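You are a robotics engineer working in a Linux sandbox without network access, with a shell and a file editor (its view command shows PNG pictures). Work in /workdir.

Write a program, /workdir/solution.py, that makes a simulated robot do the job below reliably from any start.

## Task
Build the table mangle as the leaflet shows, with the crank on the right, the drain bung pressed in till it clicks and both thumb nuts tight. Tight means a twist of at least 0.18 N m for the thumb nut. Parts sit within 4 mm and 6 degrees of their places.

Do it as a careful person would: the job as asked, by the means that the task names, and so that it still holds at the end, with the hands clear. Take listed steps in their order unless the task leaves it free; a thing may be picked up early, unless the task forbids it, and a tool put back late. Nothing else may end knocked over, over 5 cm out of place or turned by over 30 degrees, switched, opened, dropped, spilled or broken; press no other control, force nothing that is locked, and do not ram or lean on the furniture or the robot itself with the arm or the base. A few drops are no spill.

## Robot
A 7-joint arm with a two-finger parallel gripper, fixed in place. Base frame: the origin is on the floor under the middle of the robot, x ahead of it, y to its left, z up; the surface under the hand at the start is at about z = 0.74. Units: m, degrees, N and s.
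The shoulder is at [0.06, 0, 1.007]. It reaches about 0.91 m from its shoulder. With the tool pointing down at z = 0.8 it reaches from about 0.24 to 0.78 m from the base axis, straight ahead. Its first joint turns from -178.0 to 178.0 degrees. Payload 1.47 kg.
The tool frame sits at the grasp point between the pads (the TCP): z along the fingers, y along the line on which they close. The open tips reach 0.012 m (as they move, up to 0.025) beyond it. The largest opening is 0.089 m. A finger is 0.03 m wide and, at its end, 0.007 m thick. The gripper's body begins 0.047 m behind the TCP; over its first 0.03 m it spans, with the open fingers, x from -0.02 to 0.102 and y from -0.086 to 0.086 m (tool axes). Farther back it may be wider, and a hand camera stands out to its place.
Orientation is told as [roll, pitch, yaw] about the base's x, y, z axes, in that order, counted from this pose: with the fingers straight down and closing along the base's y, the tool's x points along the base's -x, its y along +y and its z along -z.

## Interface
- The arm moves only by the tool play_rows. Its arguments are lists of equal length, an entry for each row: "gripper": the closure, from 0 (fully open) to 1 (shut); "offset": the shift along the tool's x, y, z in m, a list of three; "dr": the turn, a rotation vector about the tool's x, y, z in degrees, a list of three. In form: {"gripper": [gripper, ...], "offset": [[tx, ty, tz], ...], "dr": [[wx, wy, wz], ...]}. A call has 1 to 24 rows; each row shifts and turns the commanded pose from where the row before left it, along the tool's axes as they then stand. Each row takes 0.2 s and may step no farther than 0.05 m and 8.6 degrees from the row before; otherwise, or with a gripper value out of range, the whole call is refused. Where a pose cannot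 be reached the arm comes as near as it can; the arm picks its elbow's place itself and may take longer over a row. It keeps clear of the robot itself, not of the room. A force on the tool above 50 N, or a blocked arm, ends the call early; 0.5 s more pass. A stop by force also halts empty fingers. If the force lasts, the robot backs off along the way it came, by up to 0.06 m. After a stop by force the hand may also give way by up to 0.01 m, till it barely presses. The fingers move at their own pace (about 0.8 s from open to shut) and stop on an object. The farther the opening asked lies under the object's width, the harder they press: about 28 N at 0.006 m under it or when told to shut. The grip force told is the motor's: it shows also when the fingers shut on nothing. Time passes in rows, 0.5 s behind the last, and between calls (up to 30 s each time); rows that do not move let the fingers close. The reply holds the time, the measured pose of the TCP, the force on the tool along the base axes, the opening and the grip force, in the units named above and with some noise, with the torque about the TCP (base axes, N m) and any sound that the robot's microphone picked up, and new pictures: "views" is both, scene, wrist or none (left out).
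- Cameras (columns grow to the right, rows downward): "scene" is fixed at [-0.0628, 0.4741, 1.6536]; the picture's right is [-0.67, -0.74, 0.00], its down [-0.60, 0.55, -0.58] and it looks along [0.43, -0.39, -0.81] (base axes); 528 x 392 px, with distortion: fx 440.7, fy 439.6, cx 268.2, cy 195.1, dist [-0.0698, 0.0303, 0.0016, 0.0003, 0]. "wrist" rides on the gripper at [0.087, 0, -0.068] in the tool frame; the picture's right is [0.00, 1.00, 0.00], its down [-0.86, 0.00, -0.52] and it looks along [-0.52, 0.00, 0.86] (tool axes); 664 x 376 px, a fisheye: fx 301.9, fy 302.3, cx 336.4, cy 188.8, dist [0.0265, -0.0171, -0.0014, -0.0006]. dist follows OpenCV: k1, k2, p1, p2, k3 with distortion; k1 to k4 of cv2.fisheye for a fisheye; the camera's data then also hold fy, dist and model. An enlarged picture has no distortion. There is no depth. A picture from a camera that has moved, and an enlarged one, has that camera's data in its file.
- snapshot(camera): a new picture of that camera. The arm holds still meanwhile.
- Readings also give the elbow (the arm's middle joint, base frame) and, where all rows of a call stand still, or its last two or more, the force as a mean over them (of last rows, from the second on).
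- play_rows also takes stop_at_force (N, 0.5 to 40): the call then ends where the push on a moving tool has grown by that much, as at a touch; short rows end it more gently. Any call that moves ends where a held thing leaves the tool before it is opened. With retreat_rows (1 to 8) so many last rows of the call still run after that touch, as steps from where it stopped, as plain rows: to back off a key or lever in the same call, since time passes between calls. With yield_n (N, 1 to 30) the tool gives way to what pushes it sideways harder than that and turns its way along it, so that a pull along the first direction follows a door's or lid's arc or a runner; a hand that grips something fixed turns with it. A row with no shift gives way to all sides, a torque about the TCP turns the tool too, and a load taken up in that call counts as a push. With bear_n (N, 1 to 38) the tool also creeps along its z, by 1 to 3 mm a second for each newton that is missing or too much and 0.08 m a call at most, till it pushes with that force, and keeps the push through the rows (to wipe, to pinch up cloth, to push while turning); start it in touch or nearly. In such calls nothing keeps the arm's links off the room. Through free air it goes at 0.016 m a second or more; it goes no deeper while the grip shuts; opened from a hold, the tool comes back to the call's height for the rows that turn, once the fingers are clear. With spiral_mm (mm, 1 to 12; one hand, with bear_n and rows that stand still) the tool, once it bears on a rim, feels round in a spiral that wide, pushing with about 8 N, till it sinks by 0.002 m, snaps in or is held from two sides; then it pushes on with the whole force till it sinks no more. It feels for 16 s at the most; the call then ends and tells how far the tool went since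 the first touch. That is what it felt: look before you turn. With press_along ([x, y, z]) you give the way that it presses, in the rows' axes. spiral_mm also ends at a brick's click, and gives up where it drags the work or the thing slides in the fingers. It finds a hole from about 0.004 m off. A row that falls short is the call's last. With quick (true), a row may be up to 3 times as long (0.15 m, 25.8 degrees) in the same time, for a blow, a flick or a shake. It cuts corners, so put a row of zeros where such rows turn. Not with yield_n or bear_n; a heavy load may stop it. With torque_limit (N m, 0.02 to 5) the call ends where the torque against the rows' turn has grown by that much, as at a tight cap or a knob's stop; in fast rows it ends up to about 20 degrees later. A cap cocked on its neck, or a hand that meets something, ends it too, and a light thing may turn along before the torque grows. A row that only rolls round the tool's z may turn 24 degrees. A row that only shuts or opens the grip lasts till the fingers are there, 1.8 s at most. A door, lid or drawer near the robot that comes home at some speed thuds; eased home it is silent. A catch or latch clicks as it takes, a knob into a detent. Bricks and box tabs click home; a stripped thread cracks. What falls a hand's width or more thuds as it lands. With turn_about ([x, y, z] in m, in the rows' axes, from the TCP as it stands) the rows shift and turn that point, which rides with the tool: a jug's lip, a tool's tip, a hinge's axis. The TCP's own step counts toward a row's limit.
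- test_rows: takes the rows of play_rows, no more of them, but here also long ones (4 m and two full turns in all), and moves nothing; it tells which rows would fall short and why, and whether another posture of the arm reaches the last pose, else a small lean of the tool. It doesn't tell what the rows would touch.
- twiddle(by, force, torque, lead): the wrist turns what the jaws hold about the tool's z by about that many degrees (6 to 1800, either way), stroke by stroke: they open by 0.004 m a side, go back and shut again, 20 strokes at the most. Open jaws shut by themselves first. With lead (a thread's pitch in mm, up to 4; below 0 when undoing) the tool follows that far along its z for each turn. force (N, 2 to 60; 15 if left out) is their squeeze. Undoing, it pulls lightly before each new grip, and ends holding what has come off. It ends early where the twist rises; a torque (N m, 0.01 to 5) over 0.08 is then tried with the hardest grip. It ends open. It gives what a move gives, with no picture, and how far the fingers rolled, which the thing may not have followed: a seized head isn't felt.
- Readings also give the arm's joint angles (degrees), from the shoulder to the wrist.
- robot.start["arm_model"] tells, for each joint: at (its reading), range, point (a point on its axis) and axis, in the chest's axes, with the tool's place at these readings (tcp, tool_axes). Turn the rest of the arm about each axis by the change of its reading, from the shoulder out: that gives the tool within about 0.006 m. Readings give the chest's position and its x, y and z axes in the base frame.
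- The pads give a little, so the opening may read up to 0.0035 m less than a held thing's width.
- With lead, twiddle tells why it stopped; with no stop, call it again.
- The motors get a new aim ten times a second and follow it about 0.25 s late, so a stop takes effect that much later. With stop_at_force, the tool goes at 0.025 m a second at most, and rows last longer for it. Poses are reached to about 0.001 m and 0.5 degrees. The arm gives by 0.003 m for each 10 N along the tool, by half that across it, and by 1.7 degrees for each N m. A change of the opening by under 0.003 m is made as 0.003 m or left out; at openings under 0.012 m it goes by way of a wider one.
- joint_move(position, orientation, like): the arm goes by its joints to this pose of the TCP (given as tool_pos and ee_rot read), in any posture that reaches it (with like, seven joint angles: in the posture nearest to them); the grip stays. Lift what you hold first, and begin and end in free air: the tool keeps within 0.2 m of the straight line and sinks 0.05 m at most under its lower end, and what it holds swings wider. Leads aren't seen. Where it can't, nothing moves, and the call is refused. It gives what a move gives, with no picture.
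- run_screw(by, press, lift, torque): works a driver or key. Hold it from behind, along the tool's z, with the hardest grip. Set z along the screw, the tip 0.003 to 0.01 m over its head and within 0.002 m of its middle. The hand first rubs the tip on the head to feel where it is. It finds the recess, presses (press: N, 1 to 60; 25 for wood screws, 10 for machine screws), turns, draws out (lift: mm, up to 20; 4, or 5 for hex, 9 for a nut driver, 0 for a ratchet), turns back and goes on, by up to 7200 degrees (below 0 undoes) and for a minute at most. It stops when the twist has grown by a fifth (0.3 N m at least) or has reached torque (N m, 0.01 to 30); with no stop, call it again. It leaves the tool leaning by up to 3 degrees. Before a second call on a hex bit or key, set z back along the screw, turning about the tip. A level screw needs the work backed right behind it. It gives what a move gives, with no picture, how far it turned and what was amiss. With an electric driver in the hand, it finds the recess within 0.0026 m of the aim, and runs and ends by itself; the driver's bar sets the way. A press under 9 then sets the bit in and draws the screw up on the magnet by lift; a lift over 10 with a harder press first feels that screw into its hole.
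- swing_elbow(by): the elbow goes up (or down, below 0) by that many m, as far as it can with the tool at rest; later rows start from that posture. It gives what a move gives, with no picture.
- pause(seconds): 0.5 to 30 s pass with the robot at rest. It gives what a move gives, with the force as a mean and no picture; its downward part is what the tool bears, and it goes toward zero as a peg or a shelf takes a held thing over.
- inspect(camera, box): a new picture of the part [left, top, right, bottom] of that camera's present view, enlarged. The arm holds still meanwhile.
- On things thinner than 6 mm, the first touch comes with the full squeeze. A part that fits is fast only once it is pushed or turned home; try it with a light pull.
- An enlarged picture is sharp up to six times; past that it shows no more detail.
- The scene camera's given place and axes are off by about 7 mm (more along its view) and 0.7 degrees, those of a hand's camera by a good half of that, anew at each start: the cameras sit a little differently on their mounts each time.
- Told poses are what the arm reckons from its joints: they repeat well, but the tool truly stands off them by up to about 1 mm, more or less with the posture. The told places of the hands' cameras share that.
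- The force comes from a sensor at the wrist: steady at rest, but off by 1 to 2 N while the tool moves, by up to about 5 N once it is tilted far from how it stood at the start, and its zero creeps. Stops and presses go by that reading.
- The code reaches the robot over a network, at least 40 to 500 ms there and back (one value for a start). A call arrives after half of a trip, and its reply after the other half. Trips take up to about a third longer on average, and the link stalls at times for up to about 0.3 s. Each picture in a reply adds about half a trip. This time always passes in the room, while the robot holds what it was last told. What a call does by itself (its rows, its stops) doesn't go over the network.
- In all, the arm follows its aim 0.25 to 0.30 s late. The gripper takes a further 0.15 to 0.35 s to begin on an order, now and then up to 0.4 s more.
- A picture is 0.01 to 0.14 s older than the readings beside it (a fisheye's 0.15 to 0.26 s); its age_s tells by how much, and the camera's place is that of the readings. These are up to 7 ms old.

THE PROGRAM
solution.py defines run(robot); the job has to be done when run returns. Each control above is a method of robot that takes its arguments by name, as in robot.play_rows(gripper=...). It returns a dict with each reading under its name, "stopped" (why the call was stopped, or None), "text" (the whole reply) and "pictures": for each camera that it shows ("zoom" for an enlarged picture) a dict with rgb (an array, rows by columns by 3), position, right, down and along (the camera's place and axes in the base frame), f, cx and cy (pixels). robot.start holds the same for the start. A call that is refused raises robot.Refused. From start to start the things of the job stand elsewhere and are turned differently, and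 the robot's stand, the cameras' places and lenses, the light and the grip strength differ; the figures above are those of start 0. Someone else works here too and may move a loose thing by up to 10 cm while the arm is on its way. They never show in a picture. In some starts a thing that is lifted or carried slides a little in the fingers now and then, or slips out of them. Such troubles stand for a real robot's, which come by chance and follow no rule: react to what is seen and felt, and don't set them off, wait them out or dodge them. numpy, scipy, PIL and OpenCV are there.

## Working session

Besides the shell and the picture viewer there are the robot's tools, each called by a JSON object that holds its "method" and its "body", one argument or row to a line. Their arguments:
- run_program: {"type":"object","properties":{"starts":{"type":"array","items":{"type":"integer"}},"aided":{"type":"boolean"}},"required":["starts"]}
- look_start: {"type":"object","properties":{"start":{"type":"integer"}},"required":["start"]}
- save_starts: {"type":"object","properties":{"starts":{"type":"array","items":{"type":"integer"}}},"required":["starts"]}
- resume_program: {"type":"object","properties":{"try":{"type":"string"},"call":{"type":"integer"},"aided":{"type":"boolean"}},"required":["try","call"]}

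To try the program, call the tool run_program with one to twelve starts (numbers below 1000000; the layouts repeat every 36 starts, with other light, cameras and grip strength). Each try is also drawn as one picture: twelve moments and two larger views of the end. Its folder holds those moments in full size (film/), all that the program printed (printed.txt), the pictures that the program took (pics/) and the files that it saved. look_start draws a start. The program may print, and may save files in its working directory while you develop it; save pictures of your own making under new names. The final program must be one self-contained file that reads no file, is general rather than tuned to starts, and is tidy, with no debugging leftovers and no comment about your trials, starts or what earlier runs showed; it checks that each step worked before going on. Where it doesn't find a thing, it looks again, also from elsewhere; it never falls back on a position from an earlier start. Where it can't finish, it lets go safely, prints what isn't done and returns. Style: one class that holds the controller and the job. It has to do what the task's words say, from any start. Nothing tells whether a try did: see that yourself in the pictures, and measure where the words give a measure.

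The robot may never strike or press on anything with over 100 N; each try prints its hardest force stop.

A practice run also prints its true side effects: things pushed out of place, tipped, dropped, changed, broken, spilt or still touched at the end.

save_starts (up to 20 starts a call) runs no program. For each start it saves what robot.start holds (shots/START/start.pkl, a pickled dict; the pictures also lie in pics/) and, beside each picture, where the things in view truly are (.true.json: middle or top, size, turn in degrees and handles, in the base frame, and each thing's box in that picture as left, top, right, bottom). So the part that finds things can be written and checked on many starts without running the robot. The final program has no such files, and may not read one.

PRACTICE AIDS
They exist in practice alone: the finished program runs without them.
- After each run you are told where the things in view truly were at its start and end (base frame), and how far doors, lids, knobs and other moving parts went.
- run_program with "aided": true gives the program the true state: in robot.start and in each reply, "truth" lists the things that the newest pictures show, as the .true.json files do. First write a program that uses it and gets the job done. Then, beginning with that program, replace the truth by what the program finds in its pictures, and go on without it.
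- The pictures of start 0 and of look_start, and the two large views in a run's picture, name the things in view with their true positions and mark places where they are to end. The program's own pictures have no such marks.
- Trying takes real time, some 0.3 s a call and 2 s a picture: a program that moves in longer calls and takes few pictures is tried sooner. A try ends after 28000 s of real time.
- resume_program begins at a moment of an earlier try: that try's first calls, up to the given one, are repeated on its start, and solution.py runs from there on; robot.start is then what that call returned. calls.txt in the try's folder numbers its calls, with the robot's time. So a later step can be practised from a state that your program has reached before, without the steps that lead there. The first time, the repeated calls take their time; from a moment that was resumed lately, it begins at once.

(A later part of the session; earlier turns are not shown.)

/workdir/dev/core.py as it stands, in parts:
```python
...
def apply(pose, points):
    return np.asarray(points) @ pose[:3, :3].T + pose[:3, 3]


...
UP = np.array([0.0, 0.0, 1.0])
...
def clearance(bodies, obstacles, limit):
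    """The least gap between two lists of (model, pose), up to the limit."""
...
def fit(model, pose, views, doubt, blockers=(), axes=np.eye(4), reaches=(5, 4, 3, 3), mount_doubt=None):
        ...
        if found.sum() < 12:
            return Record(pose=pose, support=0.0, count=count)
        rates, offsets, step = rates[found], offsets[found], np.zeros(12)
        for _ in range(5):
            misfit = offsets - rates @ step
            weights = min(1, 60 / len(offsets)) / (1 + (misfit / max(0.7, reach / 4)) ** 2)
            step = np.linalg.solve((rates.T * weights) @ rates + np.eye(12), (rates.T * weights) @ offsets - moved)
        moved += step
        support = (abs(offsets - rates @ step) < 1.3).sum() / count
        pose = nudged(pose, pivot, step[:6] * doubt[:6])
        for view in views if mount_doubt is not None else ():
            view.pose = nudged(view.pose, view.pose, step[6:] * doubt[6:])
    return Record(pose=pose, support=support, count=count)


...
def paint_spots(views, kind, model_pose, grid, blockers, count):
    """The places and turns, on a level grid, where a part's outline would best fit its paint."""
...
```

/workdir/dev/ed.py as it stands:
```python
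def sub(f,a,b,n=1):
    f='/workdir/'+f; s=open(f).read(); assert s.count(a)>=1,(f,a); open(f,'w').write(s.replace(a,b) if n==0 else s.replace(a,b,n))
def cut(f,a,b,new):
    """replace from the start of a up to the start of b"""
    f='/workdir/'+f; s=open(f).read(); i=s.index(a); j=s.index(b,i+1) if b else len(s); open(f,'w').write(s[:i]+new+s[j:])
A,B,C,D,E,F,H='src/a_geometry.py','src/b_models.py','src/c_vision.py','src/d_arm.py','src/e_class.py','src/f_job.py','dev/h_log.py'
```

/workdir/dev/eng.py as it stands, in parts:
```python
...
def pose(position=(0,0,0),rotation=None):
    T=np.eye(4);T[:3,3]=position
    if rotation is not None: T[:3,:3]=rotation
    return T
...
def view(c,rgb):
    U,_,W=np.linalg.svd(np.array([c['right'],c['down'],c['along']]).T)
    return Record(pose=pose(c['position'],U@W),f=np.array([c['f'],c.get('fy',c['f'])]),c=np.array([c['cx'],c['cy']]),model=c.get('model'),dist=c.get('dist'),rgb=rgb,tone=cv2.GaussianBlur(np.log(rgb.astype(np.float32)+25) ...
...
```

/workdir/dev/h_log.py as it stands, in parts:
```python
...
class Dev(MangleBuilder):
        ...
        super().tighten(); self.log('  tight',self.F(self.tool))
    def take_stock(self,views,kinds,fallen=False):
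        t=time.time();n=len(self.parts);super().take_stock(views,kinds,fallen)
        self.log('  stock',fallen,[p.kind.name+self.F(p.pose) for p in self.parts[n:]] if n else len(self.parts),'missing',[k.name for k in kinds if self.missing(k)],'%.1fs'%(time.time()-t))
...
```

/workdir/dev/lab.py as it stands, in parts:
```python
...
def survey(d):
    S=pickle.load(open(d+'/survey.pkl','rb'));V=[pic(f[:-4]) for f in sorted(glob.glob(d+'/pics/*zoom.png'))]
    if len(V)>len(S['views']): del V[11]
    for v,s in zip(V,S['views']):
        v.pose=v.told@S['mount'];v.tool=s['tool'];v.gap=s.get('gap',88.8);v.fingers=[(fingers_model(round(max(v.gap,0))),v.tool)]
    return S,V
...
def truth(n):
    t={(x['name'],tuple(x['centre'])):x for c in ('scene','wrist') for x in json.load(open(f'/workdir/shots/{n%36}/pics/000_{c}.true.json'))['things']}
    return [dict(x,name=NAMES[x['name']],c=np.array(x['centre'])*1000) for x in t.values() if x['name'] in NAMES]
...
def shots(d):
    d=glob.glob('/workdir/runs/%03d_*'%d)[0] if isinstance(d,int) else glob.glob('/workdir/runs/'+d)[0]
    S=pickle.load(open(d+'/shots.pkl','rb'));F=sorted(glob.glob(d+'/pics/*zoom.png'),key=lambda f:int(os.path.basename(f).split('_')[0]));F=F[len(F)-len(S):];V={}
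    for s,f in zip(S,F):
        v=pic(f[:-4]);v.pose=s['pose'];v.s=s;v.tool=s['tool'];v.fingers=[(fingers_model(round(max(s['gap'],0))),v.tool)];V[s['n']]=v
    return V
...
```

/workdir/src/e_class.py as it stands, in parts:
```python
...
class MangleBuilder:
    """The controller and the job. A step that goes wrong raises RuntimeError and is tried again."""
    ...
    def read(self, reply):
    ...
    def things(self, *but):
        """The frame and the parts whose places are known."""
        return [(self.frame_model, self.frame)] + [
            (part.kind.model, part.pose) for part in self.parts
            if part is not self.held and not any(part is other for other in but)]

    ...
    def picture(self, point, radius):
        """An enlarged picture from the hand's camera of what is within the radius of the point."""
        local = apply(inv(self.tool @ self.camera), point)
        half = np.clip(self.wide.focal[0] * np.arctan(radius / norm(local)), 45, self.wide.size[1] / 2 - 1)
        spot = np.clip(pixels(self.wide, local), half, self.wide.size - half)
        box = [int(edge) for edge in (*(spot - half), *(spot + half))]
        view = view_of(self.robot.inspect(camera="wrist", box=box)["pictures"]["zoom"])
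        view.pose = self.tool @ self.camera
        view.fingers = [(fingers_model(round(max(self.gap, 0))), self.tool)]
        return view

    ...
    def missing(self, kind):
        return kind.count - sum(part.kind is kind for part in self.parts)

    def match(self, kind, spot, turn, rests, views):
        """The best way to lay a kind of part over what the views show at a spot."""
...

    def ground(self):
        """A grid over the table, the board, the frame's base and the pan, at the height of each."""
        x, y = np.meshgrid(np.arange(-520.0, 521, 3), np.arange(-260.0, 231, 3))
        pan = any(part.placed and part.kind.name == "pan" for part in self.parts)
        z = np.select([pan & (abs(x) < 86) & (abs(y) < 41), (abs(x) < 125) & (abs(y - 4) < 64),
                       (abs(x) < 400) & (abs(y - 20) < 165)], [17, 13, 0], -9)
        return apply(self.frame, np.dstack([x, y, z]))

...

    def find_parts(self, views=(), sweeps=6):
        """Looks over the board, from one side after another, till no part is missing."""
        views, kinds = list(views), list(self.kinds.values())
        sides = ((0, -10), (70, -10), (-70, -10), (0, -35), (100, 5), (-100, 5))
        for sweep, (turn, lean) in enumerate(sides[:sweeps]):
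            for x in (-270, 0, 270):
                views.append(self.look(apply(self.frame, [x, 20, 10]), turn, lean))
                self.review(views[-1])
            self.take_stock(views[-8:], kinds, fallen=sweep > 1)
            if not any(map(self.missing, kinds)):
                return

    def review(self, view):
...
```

View /tmp/a.png

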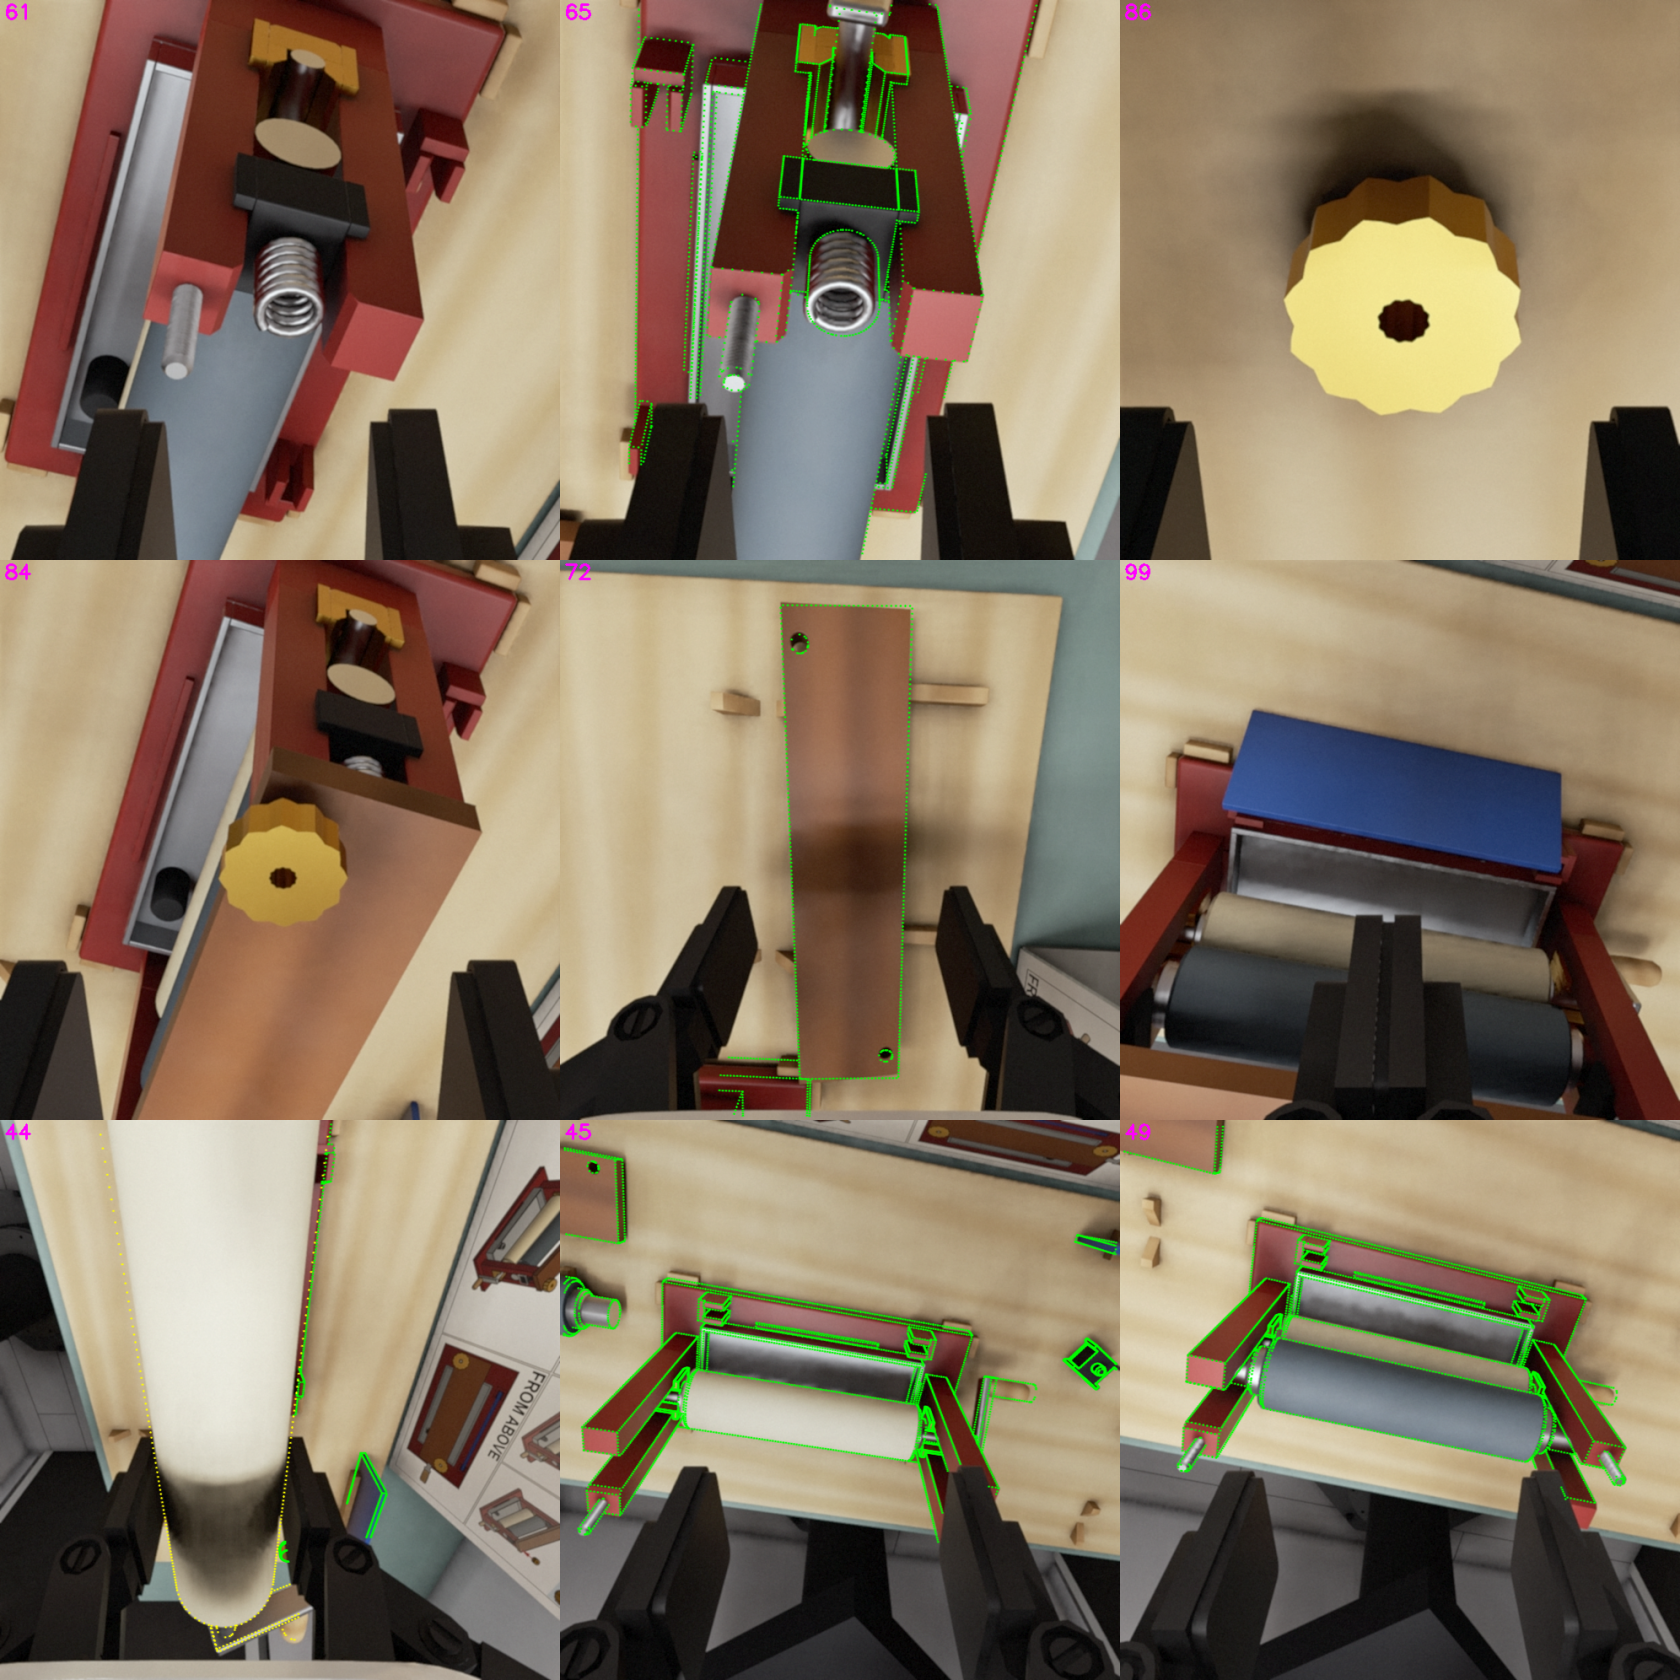

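```bash
cd /workdir
cat > /tmp/e.py <<'E'
exec(open('/workdir/dev/ed.py').read())
sub(E,"norm(local)), 45, self.wide","norm(local)), 120, self.wide")
sub(C,"        support = (abs(offsets - rates @ step) < 1.3).sum() / count\n","""        near = max(1.3, 0.45 * min(view.focal[0] / norm(view.pose[:3, 3] - pivot[:3, 3]) for view in views))
        support = (abs(offsets - rates @ step) < near).sum() / count
""")
cut(E,'    def ground(','    def find_parts(','''    def ground(self, beyond):
        """A grid on the board, the frame's base and the pan, or on the table beyond the board's end."""
        x, y = np.meshgrid(np.arange(*(385.0, 500) if beyond else (-399.0, 400), 3), np.arange(-144.0, 187, 3))
        pan = any(part.placed and part.kind.name == "pan" for part in self.parts)
        z = np.select([pan & (abs(x) < 86) & (abs(y) < 41), (abs(x) < 125) & (abs(y - 4) < 64), x < 400],
                      [17, 13, 0], -9)
        return apply(self.frame, np.dstack([x, y, z]))

    def take_stock(self, views, kinds, fallen=False, beyond=False):
        """Adds the missing parts of these kinds that the views show; fallen ones may lie any way up."""
        for kind in sorted(filter(self.missing, kinds), key=lambda kind: -kind.size.prod()):
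            rests = kind.rests if fallen or kind.dropped or kind.name == "bung" else kind.rests[:1]
            height = apply(rests[0], kind.model.middle)[2] * UP
            finds = []
            for spot, turn in paint_spots(views, kind, rests[0], self.ground(beyond) + height, self.things(),
                                          10 if kind.small else 2):
                if sum(found.merit > 0.65 for found in finds) < self.missing(kind):
                    finds.append(self.match(kind, spot - height, turn, rests, views))
            self.finds = getattr(self, "finds", []) + [(kind, found) for found in finds]
            for found in sorted(finds, key=lambda found: -found.merit):
                free = clearance([(kind.model, found.pose)], self.things(), 1) > -2.5
                if found.merit > 0.42 and free and self.missing(kind):
                    self.parts.append(Record(kind=kind, pose=found.pose, placed=False, views=[]))

''')
sub(E,"""            self.take_stock(views[-8:], kinds, fallen=sweep > 1)
""","""            self.take_stock(views[-8:], kinds, fallen=sweep > 1)
            if sweep > 1:
                self.take_stock(views[-8:], kinds, fallen=True, beyond=True)
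""")
sub(H,"def take_stock(self,views,kinds,fallen=False):","def take_stock(self,views,kinds,fallen=False,beyond=False):")
sub(H,"super().take_stock(views,kinds,fallen)","super().take_stock(views,kinds,fallen,beyond)")
E
python3 /tmp/e.py
cat > dev/t4.py <<'E'
# offline detection test: t4.py GLOB...
exec(open('/workdir/dev/lab.py').read())
def load(d):
    if os.path.exists(d+'/survey.pkl'):
        S,V=survey(d);V=V[:9]if '011' in d else V[:8];return S['frame'],V[-8:]
    V=shots(os.path.basename(d));return V[6].s['frame'],[V[i] for i in range(1,9)]
def test(d):
    n=int(d.split('start')[1]);F,V=load(d)
    class R: start=pickle.load(open(f'/workdir/shots/{n%36}/start.pkl','rb'))
    b=MangleBuilder(R);b.frame=F;t=time.time();b.take_stock(V,list(b.kinds.values()));tr=truth(n);line=[]
    for kind,f in b.finds:
        c=apply(f.pose,kind.model.middle);e=min([norm(x['c']-c) for x in tr if x['name']==kind.name] or [99])
        if e<8 and f.merit<0.7 or e>=8 and f.merit>0.3: line.append(f"{'' if e<8 else '!'}{kind.name[:3]} {f.merit:.2f}"+(f" e{e:.0f}" if 2.5<e<30 else ''))
    return f"{n} {time.time()-t:.0f}s missing {[k.name for k in b.kinds.values() if b.missing(k)]} "+' '.join(line)
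if __name__=='__main__':
    import multiprocessing
    for r in multiprocessing.Pool(2).imap(test,[d for g in sys.argv[1:] for d in sorted(glob.glob('/workdir/runs/'+g))]): print(r,flush=True)
E
OMP_NUM_THREADS=1 OPENBLAS_NUM_THREADS=1 python3 dev/t4.py "01[01]*" "016*" "020*"
```

```text
16 15s missing ['spring'] cra 0.68 pla 0.68 pan 0.67 spr 0.66 e3
32 18s missing [] pan 0.67 blo 0.61
10 14s missing [] cra 0.68 pan 0.63 !pan 0.31 e25
11 15s missing [] pan 0.61 pan 0.62 blo 0.65
28 16s missing [] pla 0.63 pan 0.64 pan 0.65 blo 0.59 blo 0.66 bun 0.61 e3 !spr 0.33 spr 0.60
3 15s missing [] blo 0.66 blo 0.61 bun 0.67
33 17s missing [] cra 0.70 pla 0.65 pan 0.51 pan 0.59 blo 0.61 blo 0.61 spr 0.55
8 12s missing [] pan 0.65 blo 0.67 spr 0.69
9 16s missing [] cra 0.59 cra 0.60 pla 0.61 pan 0.68 blo 0.49 blo 0.55 bun 0.53 !spr 0.33 spr 0.56
0 25s missing ['bung', 'crank roller', 'block', 'nut'] cra 0.39 e3 pla 0.56 e4 pan 0.47 e3 pan 0.48 e4 blo 0.27 blo 0.26 e7 bea 0.58 bea 0.50 e8 nut 0.31 !nut 0.47 !bun 0.41 !bun 0.36 bun 0.33 !spr 0.52 !spr 0.33 spr 0.56 spr 0.44 e7
1 20s missing ['bung', 'block', 'spring'] cra 0.58 e3 !cra 0.39 pla 0.50 e3 pan 0.58 e4 pan 0.59 e4 blo 0.38 blo 0.31 bea 0.64 nut 0.69 !bun 0.32 !bun 0.35 bun 0.36 spr 0.63
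14 25s missing ['block', 'spring', 'nut'] !cra 0.43 e10 !cra 0.44 e9 pla 0.44 pla 0.45 pan 0.61 e5 pan 0.49 e3 gua 0.65 e3 blo 0.37 blo 0.26 bea 0.47 bea 0.53 e4 nut 0.57 e4 nut 0.38 e3 !nut 0.45 !bun 0.41 !bun 0.48 bun 0.28 e4 !bun 0.34 !spr 0.38 !spr 0.35 !spr 0.34 spr 0.59 !spr 0.32
```

```bash
cd /workdir; ls; ls dev src; wc -l src/*; cat dev/build.sh
```

```text
__pycache__
dev
pics
runs
shots
solution.py
src
src_ctx3
start0
tab.py
dev:
C0.npy
ba.py
base.py
build.sh
cal0.npy
core.py
ed.py
eng.py
h_hand.py
h_log.py
h_survey.py
lab.py
m1.py
m2.py
m3.py
m4.py
m5.py
resume.sh
show.py
t1.py
t10.py
t2.py
t3.py
t4.py
t5.py
t6.py
t7.py
t8.py
t9.py
tools.py

src:
a_geometry.py
b_models.py
c_vision.py
d_arm.py
e_class.py
f_job.py
  163 src/a_geometry.py
  179 src/b_models.py
  255 src/c_vision.py
  101 src/d_arm.py
  557 src/e_class.py
  154 src/f_job.py
 1409 total
#!/bin/bash
# usage: build.sh harness.py  (no argument: the final program)
cd /workdir; cat src/[a-y]_*.py > dev/core.py
if [ -n "$1" ]; then cat dev/core.py dev/$1 > solution.py; else cat dev/core.py src/z_run.py > solution.py; fi
python3 -m py_compile solution.py && python3 -m pyflakes solution.py 2>/dev/null | head; wc -l solution.py
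```

```bash
cd /workdir; cat src/a_geometry.py src/b_models.py
```

```text
"""Builds the table mangle in the leaflet's order.

Lengths are in mm and angles in degrees; a pose is a 4 x 4 matrix. Every part has a model
made of convex solids, which serves to find it in pictures and to keep the hand clear of it.
The frame's axes: x toward the crank, y toward the back, z up from the board.
"""
from functools import lru_cache
from itertools import product
from types import SimpleNamespace as Record

import cv2
import numpy as np
from numpy.linalg import inv, norm
from scipy.spatial import ConvexHull
from scipy.spatial.transform import Rotation


# ---------------------------------------------------------------- poses and solids

def shift(x=0.0, y=0.0, z=0.0):
    pose = np.eye(4)
    pose[:3, 3] = x, y, z
    return pose


def twist(vector):
    """The turn about a rotation vector."""
    pose = np.eye(4)
    pose[:3, :3] = Rotation.from_rotvec(vector, degrees=True).as_matrix()
    return pose


def spin(axis, angle):
    return twist(np.eye(3)["xyz".index(axis)] * angle)


def turn_of(pose):
    return Rotation.from_matrix(pose[:3, :3]).as_rotvec(degrees=True)


def apply(pose, points):
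    return np.asarray(points) @ pose[:3, :3].T + pose[:3, 3]


def unit(vector):
    return vector / (norm(vector, axis=-1, keepdims=True) + 1e-12)


def wrap(angle):
    return (angle + 180) % 360 - 180


def bearing_of(vector):
    return np.degrees(np.arctan2(vector[1], vector[0]))


def angle_between(a, b):
    return np.degrees(np.arccos(np.clip(unit(a) @ unit(b), -1, 1)))


def swing(a, b):
    """The rotation vector of the shortest turn from direction a to direction b."""
    axis = np.cross(a, b)
    return angle_between(a, b) * (unit(axis) if norm(axis) > 1e-9 else np.array([1.0, 0, 0]))


UP = np.array([0.0, 0.0, 1.0])
FINGERS_DOWN = spin("x", 180)


def block(xs, ys, zs):
    return np.array(list(product(xs, ys, zs)), float)


def lathe(profile, axis="z", at=(0, 0, 0), sides=32):
    """A round solid from (place on the axis, radius) pairs."""
    angles = np.arange(sides) * 2 * np.pi / sides
    points = np.array([(r * np.cos(a), r * np.sin(a), h) for h, r in profile for a in angles])
    return np.roll(points, "xyz".index(axis) - 2, axis=1) + at


def edge_points(hull, spacing):
    """Points along a hull's edges: place, direction and the normals of the two faces."""
    face, side = np.nonzero(hull.neighbors > np.arange(len(hull.neighbors))[:, None])
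    left, right = hull.equations[face, :3], hull.equations[hull.neighbors[face, side], :3]
    start = hull.points[hull.simplices[face, (side + 1) % 3]]
    span = hull.points[hull.simplices[face, (side + 2) % 3]] - start
    length = norm(span, axis=1) * ((left * right).sum(1) < 0.9999)
    ends = np.cumsum(length)
    marks = np.arange(spacing / 2, ends[-1], spacing)
    edge = np.searchsorted(ends, marks)
    along = 1 - (ends[edge] - marks) / length[edge]
    return start[edge] + along[:, None] * span[edge], unit(span[edge]), left[edge], right[edge]


def model_of(solids, spacing):
    """A body made of convex solids, with points on the edges that can show."""
    hulls = [ConvexHull(solid) for solid in solids]
    faces = [np.unique(hull.equations.round(5), axis=0) for hull in hulls]
    corners = [hull.points[hull.vertices] for hull in hulls]
    points, tangents, left, right = map(np.vstack, zip(*(edge_points(h, spacing) for h in hulls)))
    angles = (np.arange(16)[:, None] + 0.5) * np.pi / 8
    across = np.cross(tangents, left)
    ring = points[:, None] + 0.15 * (np.cos(angles) * left[:, None] + np.sin(angles) * across[:, None])
    buried = np.zeros(ring.shape[:2], bool)
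    for planes, solid in zip(faces, corners):
        near = ((points > solid.min(0) - 1) & (points < solid.max(0) + 1)).all(1)
        buried[near] |= (ring[near] @ planes[:, :3].T + planes[:, 3]).max(2) < 1e-4
    count = buried.sum(1)
    sharp = (left * right).sum(1) < 0.93
    keep = np.where(sharp, (count != 8) & (count < 15), count <= 8)
    _, sparse = np.unique(np.floor(points[keep] / 3), axis=0, return_index=True)
    low, high = np.vstack(corners).min(0), np.vstack(corners).max(0)
    return Record(faces=faces, corners=corners, points=points[keep], tangents=tangents[keep],
                  left=left[keep], right=right[keep], sharp=sharp[keep], skin=points[keep][sparse],
                  bounds=[(solid.min(0), solid.max(0)) for solid in corners],
                  middle=(low + high) / 2, half=(high - low) / 2, radius=norm(high - low) / 2)


def hidden_by(model, eye, points):
    """Which of the points the model hides from the eye (all in the model's axes)."""
    ray = eye - points
    length = norm(ray, axis=1, keepdims=True)
    hidden = np.zeros(len(points), bool)
    for planes in model.faces:
        rate = (ray / length) @ planes[:, :3].T
        cross = -(points @ planes[:, :3].T + planes[:, 3] + 0.05) / np.where(abs(rate) < 1e-9, 1e-9, rate)
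        enter = np.where(rate < -1e-9, cross, 0).max(1)
        leave = np.where(rate >= -1e-9, cross, length).min(1)
        hidden |= leave - np.maximum(enter, 0) > 0.3
    return hidden


def distance_to(model, points, limit):
    """How far the nearest of the points is from the model, up to the limit."""
    points = points[(abs(points - model.middle) < model.half + limit).all(1)] if limit > 0 else points
    for planes, (low, high) in zip(model.faces, model.bounds) if len(points) else ():
        outside = np.maximum(low - points, points - high).max(1)
        near = outside < limit
        if near.any():
            depth = (points[near] @ planes[:, :3].T + planes[:, 3]).max(1)
            limit = min(limit, np.maximum(depth, outside[near]).min())
    return limit


def lowest_point(bodies):
    return min(apply(pose, corners)[:, 2].min() for model, pose in bodies for corners in model.corners)


def resting(model, pose):
    """The pose shifted so that the model lies on z = 0 with its middle over the origin."""
    return shift(*-apply(pose, model.middle)[:2], -lowest_point([(model, pose)])) @ pose


def clearance(bodies, obstacles, limit):
    """The least gap between two lists of (model, pose), up to the limit."""
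    for (model, pose), (other, other_pose) in product(bodies, obstacles):
        between = inv(other_pose) @ pose
        if norm(apply(between, model.middle) - other.middle) < model.radius + other.radius + limit:
            limit = distance_to(other, apply(between, model.skin), limit)
            limit = distance_to(model, apply(inv(between), other.skin), limit)
    return limit


# ---------------------------------------------------------------- the kit and the hand

SIDES = (-1, 1)
BOARD_HEIGHT = 749.0
POST_X, POST_TOP, STUD_Y, STUD_TOP = 105.0, 171.0, 20.5, 195.0
DRAIN, SLOT_Y, CRANK_RADIUS = (55.0, -28.0), 57.9, 45.0


def frame_solids():
    solids = [block((-125, 125), (-60, 68), (0, 13))]
    post = ((11.45, 13), (28, 13), (28, POST_TOP), (13.45, POST_TOP), (11.45, POST_TOP - 3.2))
    for s in SIDES:
        solids += [np.array([(s * x, t * y, z) for x in (96, 114) for y, z in post]) for t in SIDES]
        solids += [block((s * 96, s * 114), (-11.45, 11.45), (13, 50)),
                   lathe(((POST_TOP, 3), (STUD_TOP - 1, 3), (STUD_TOP, 2)), at=(s * POST_X, s * STUD_Y, 0)),
                   block((-50, 50), (s * 45, s * 48), (13, 17)),
                   block((s * 90, s * 93), (-20, 20), (13, 17)),
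                   block((s * 72, s * 86.3), (50, 54.6), (13, 40)),
                   block((s * 72, s * 86.3), (61.2, 66), (13, 40)),
                   block((s * 86.3, s * 90.7), (50, 66), (13, 37))]
    return solids


def drain_solids():
    return [lathe(((3.5, 5.5), (3.7, 5.5)), at=(*DRAIN, 0))]


def pan_solids():
    solids = [block((-88, 88), (-43, 43), (0, 3.5)), *drain_solids()]
    for s in SIDES:
        solids += [block((-88, 88), (s * 40.6, s * 43), (3.5, 20)),
                   block((s * 85.6, s * 88), (-40.6, 40.6), (3.5, 20))]
    return solids


def bung_solids():
    return [lathe(((4, 8.5), (24, 8.5), (26, 7))), lathe(((0, 2.5), (1, 4), (2.5, 4.8), (4, 5)))]


def flanges(foot, top):
    """The four lips by which a slider embraces the posts."""
    outline = ((12.5, foot), (12.5, top), (9.55, top), (9.55, foot + 3), (11, foot))
    return [np.array([(s * x, t * y, z) for y in (10.95, 15.4) for x, z in outline])
            for s in SIDES for t in SIDES]


def bearing_solids():
    base = ((9, 0), (10.95, 2.5), (10.95, 14))
    cheek = ((5.5, 14), (10.95, 14), (10.95, 26), (9, 26), (5.5, 21))
    return ([np.array([(x, s * y, z) for x in (-12.5, 12.5) for s in SIDES for y, z in base])]
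            + [np.array([(x, s * y, z) for x in (-12.5, 12.5) for y, z in cheek]) for s in SIDES]
            + flanges(0, 26))


def block_solids():
    return [block((-12.4, 12.4), (-10.95, 10.95), (5.8, 24)), block((-8.8, 8.8), (-9, 9), (0, 5.8)),
            lathe(((24, 3.95), (31, 3.95), (33, 2.75)))] + flanges(5.8, 24)


def roller_body():
    return lathe(((-85, 20), (-83, 22), (83, 22), (85, 20)), "x")


def crank_roller_solids():
    return [roller_body(), lathe(((-91, 12), (91, 12)), "x"), lathe(((-116, 5), (134, 5)), "x")]


def crank_solids():
    return [block((134, 138), (-7.6, 52), (-8, 8)), lathe(((138, 7), (171, 7)), "x", at=(0, CRANK_RADIUS, 0))]


def plain_roller_solids():
    return [roller_body(), lathe(((-94, 13), (-92, 15), (92, 15), (94, 13)), "x"),
            lathe(((-114, 11), (114, 11)), "x")]


def spring_solids():
    bend = [(1.3 * np.cos(a), 6.4 + 1.3 * np.sin(a)) for a in np.radians(range(0, 91, 18))]
    return [lathe([(2.2 - h, r) for h, r in bend] + [(19.6 + h, r) for h, r in bend])]


def bar_solids():
    return [block((-120, 120), (-28, 28), (0, 12))] + [
        lathe(((12, 3.75), (12.2, 3.75)), at=(s * POST_X, s * STUD_Y, 0)) for s in SIDES]


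def nut_solids():
    return [lathe(((5, 14.55), (16, 14.55))), lathe(((0, 11), (5, 11))), lathe(((16, 3.15), (16.2, 3.15)))]


def crank_room_solids():
    """Where the crank and the hand that lowers it need the board free."""
    return [block((125, 180), (-25, 85), (0, 80))]


def guard_solids():
    return [block((-85, 85), (-2.5, 2.5), (0, 60))]


def kit():
    """What is known of each kind of part.

    size: of its painted body. period: the turn about its z that leaves it the same (0: any).
    rests: the ways it lies, the usual one first. slack: how much higher and more tilted it may lie.
    flip: a half turn that leaves it looking nearly the same. mark: what then tells its ends apart.
    """
    def kind(solids, paint, count, size, period, rests, slack=(0, 0, 0)):
        model = model_of(solids, 0.7 if max(size) < 40 else 2)
        rests = [resting(model, rest) for rest in rests]
        return Record(model=model, paint=paint, count=count, size=np.array(size), period=period, rests=rests,
                      slack=slack, small=max(size) < 40, flip=None, dropped=False)

    upright, on_side, on_end, upturned = np.eye(4), spin("x", 90), spin("y", 90), spin("x", 180)
    kinds = {
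        "pan": kind(pan_solids(), "steel", 1, (176, 86, 20), 360, [upright], (2, 2, 2)),
        "bung": kind(bung_solids(), "black", 1, (17, 17, 26), 0, [upright, on_end, upturned]),
        "bearing": kind(bearing_solids(), "gold", 2, (25, 28, 26), 180, [upright, on_end, on_side, upturned]),
        "crank roller": kind(crank_roller_solids() + crank_solids(), "cream", 1, (170, 44, 44), 360,
                             [spin("x", -19), spin("x", -161)], (6, 8, 2)),
        "plain roller": kind(plain_roller_solids(), "slate", 1, (170, 44, 44), 180, [upright], (7, 0, 2)),
        "block": kind(block_solids(), "black", 2, (25, 28, 30), 180, [upright, on_end, on_side, upturned]),
        "spring": kind(spring_solids(), "wire", 2, (16, 16, 21), 0, [upright, on_end]),
        "bar": kind(bar_solids(), "copper", 1, (240, 56, 12), 180, [upright], (9, 3, 4)),
        "nut": kind(nut_solids(), "gold", 2, (29, 29, 16), 0, [upright, upturned, on_end]),
        "guard": kind(guard_solids(), "blue", 1, (170, 5, 60), 180, [upright, on_side], (2, 5, 1))}
    for name, entry in kinds.items():
        entry.name = name
    kinds["pan"].flip, kinds["pan"].mark = spin("z", 180), model_of(drain_solids(), 0.7)
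    kinds["bung"].flip, kinds["bung"].mark = shift(z=28) @ upturned, kinds["bung"].model
    return kinds


FULL_OPENING = 88.8


def link_angle(gap):
    """The fingers swing on 55 mm links; this is their angle from the tool's z, in radians."""
    return np.arcsin(gap / 110 - 0.149)


def tip_reach(gap):
    """How far the finger tips stand beyond the TCP."""
    return 55 * np.cos(link_angle(gap)) - 30


@lru_cache(maxsize=None)
def fingers_model(gap):
    half, tip, angle = gap / 2, tip_reach(gap), link_angle(gap) + 0.42
    knuckle = (35 + 60 * np.sin(angle), 60 * np.cos(angle) - 97)
    inner = ((half + 2, tip - 42), (half + 17, tip - 42), (12, -80), (30, -80))
    outer = ((half + 8, tip - 40), (half + 16, tip - 40), knuckle, (46, -98), (36, -98))
    solids = []
    for s in SIDES:
        solids += [block((-15, 15), (s * half, s * (half + 7)), (tip - 42, tip)),
                   block((-15, 15), (s * (half + 7), s * (half + 13.5)), (tip - 42, tip - 11)),
                   np.array([(x, s * y, z) for x in (-15, 15) for y, z in inner]),
                   np.array([(x, s * y, z) for x in (-7, 7) for y, z in outer])]
    return model_of(solids, 3)


def hand_solids():
    """The gripper's body, the camera on its strut, the box across from it and the wrist."""
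    return [np.vstack([block((-20, 32), (-51, 51), [-47]), block((-37, 37), (-50, 50), [-155])]),
            block((74, 112), (-15, 15), (-100, -58)),
            np.vstack([block((84, 92), (-6, 6), (-96, -80)), block((26, 34), (-6, 6), (-142, -124))]),
            block((-57, -28), (-19, 19), (-125, -81)),
            lathe(((-290, 50), (-155, 50)), sides=12)]


def forearm_solids():
    return [lathe(((-260, 70), (30, 70), (55, 40)), sides=12)]


def neighbour_solids():
    """The leaflet behind the board and the basket at its left end."""
    return [np.vstack([block((-212, 212), (188, 340), [-9]), block((-212, 212), (333, 345), [280])]),
            block((-680, -418), (-190, 230), (-9, 85))]
```

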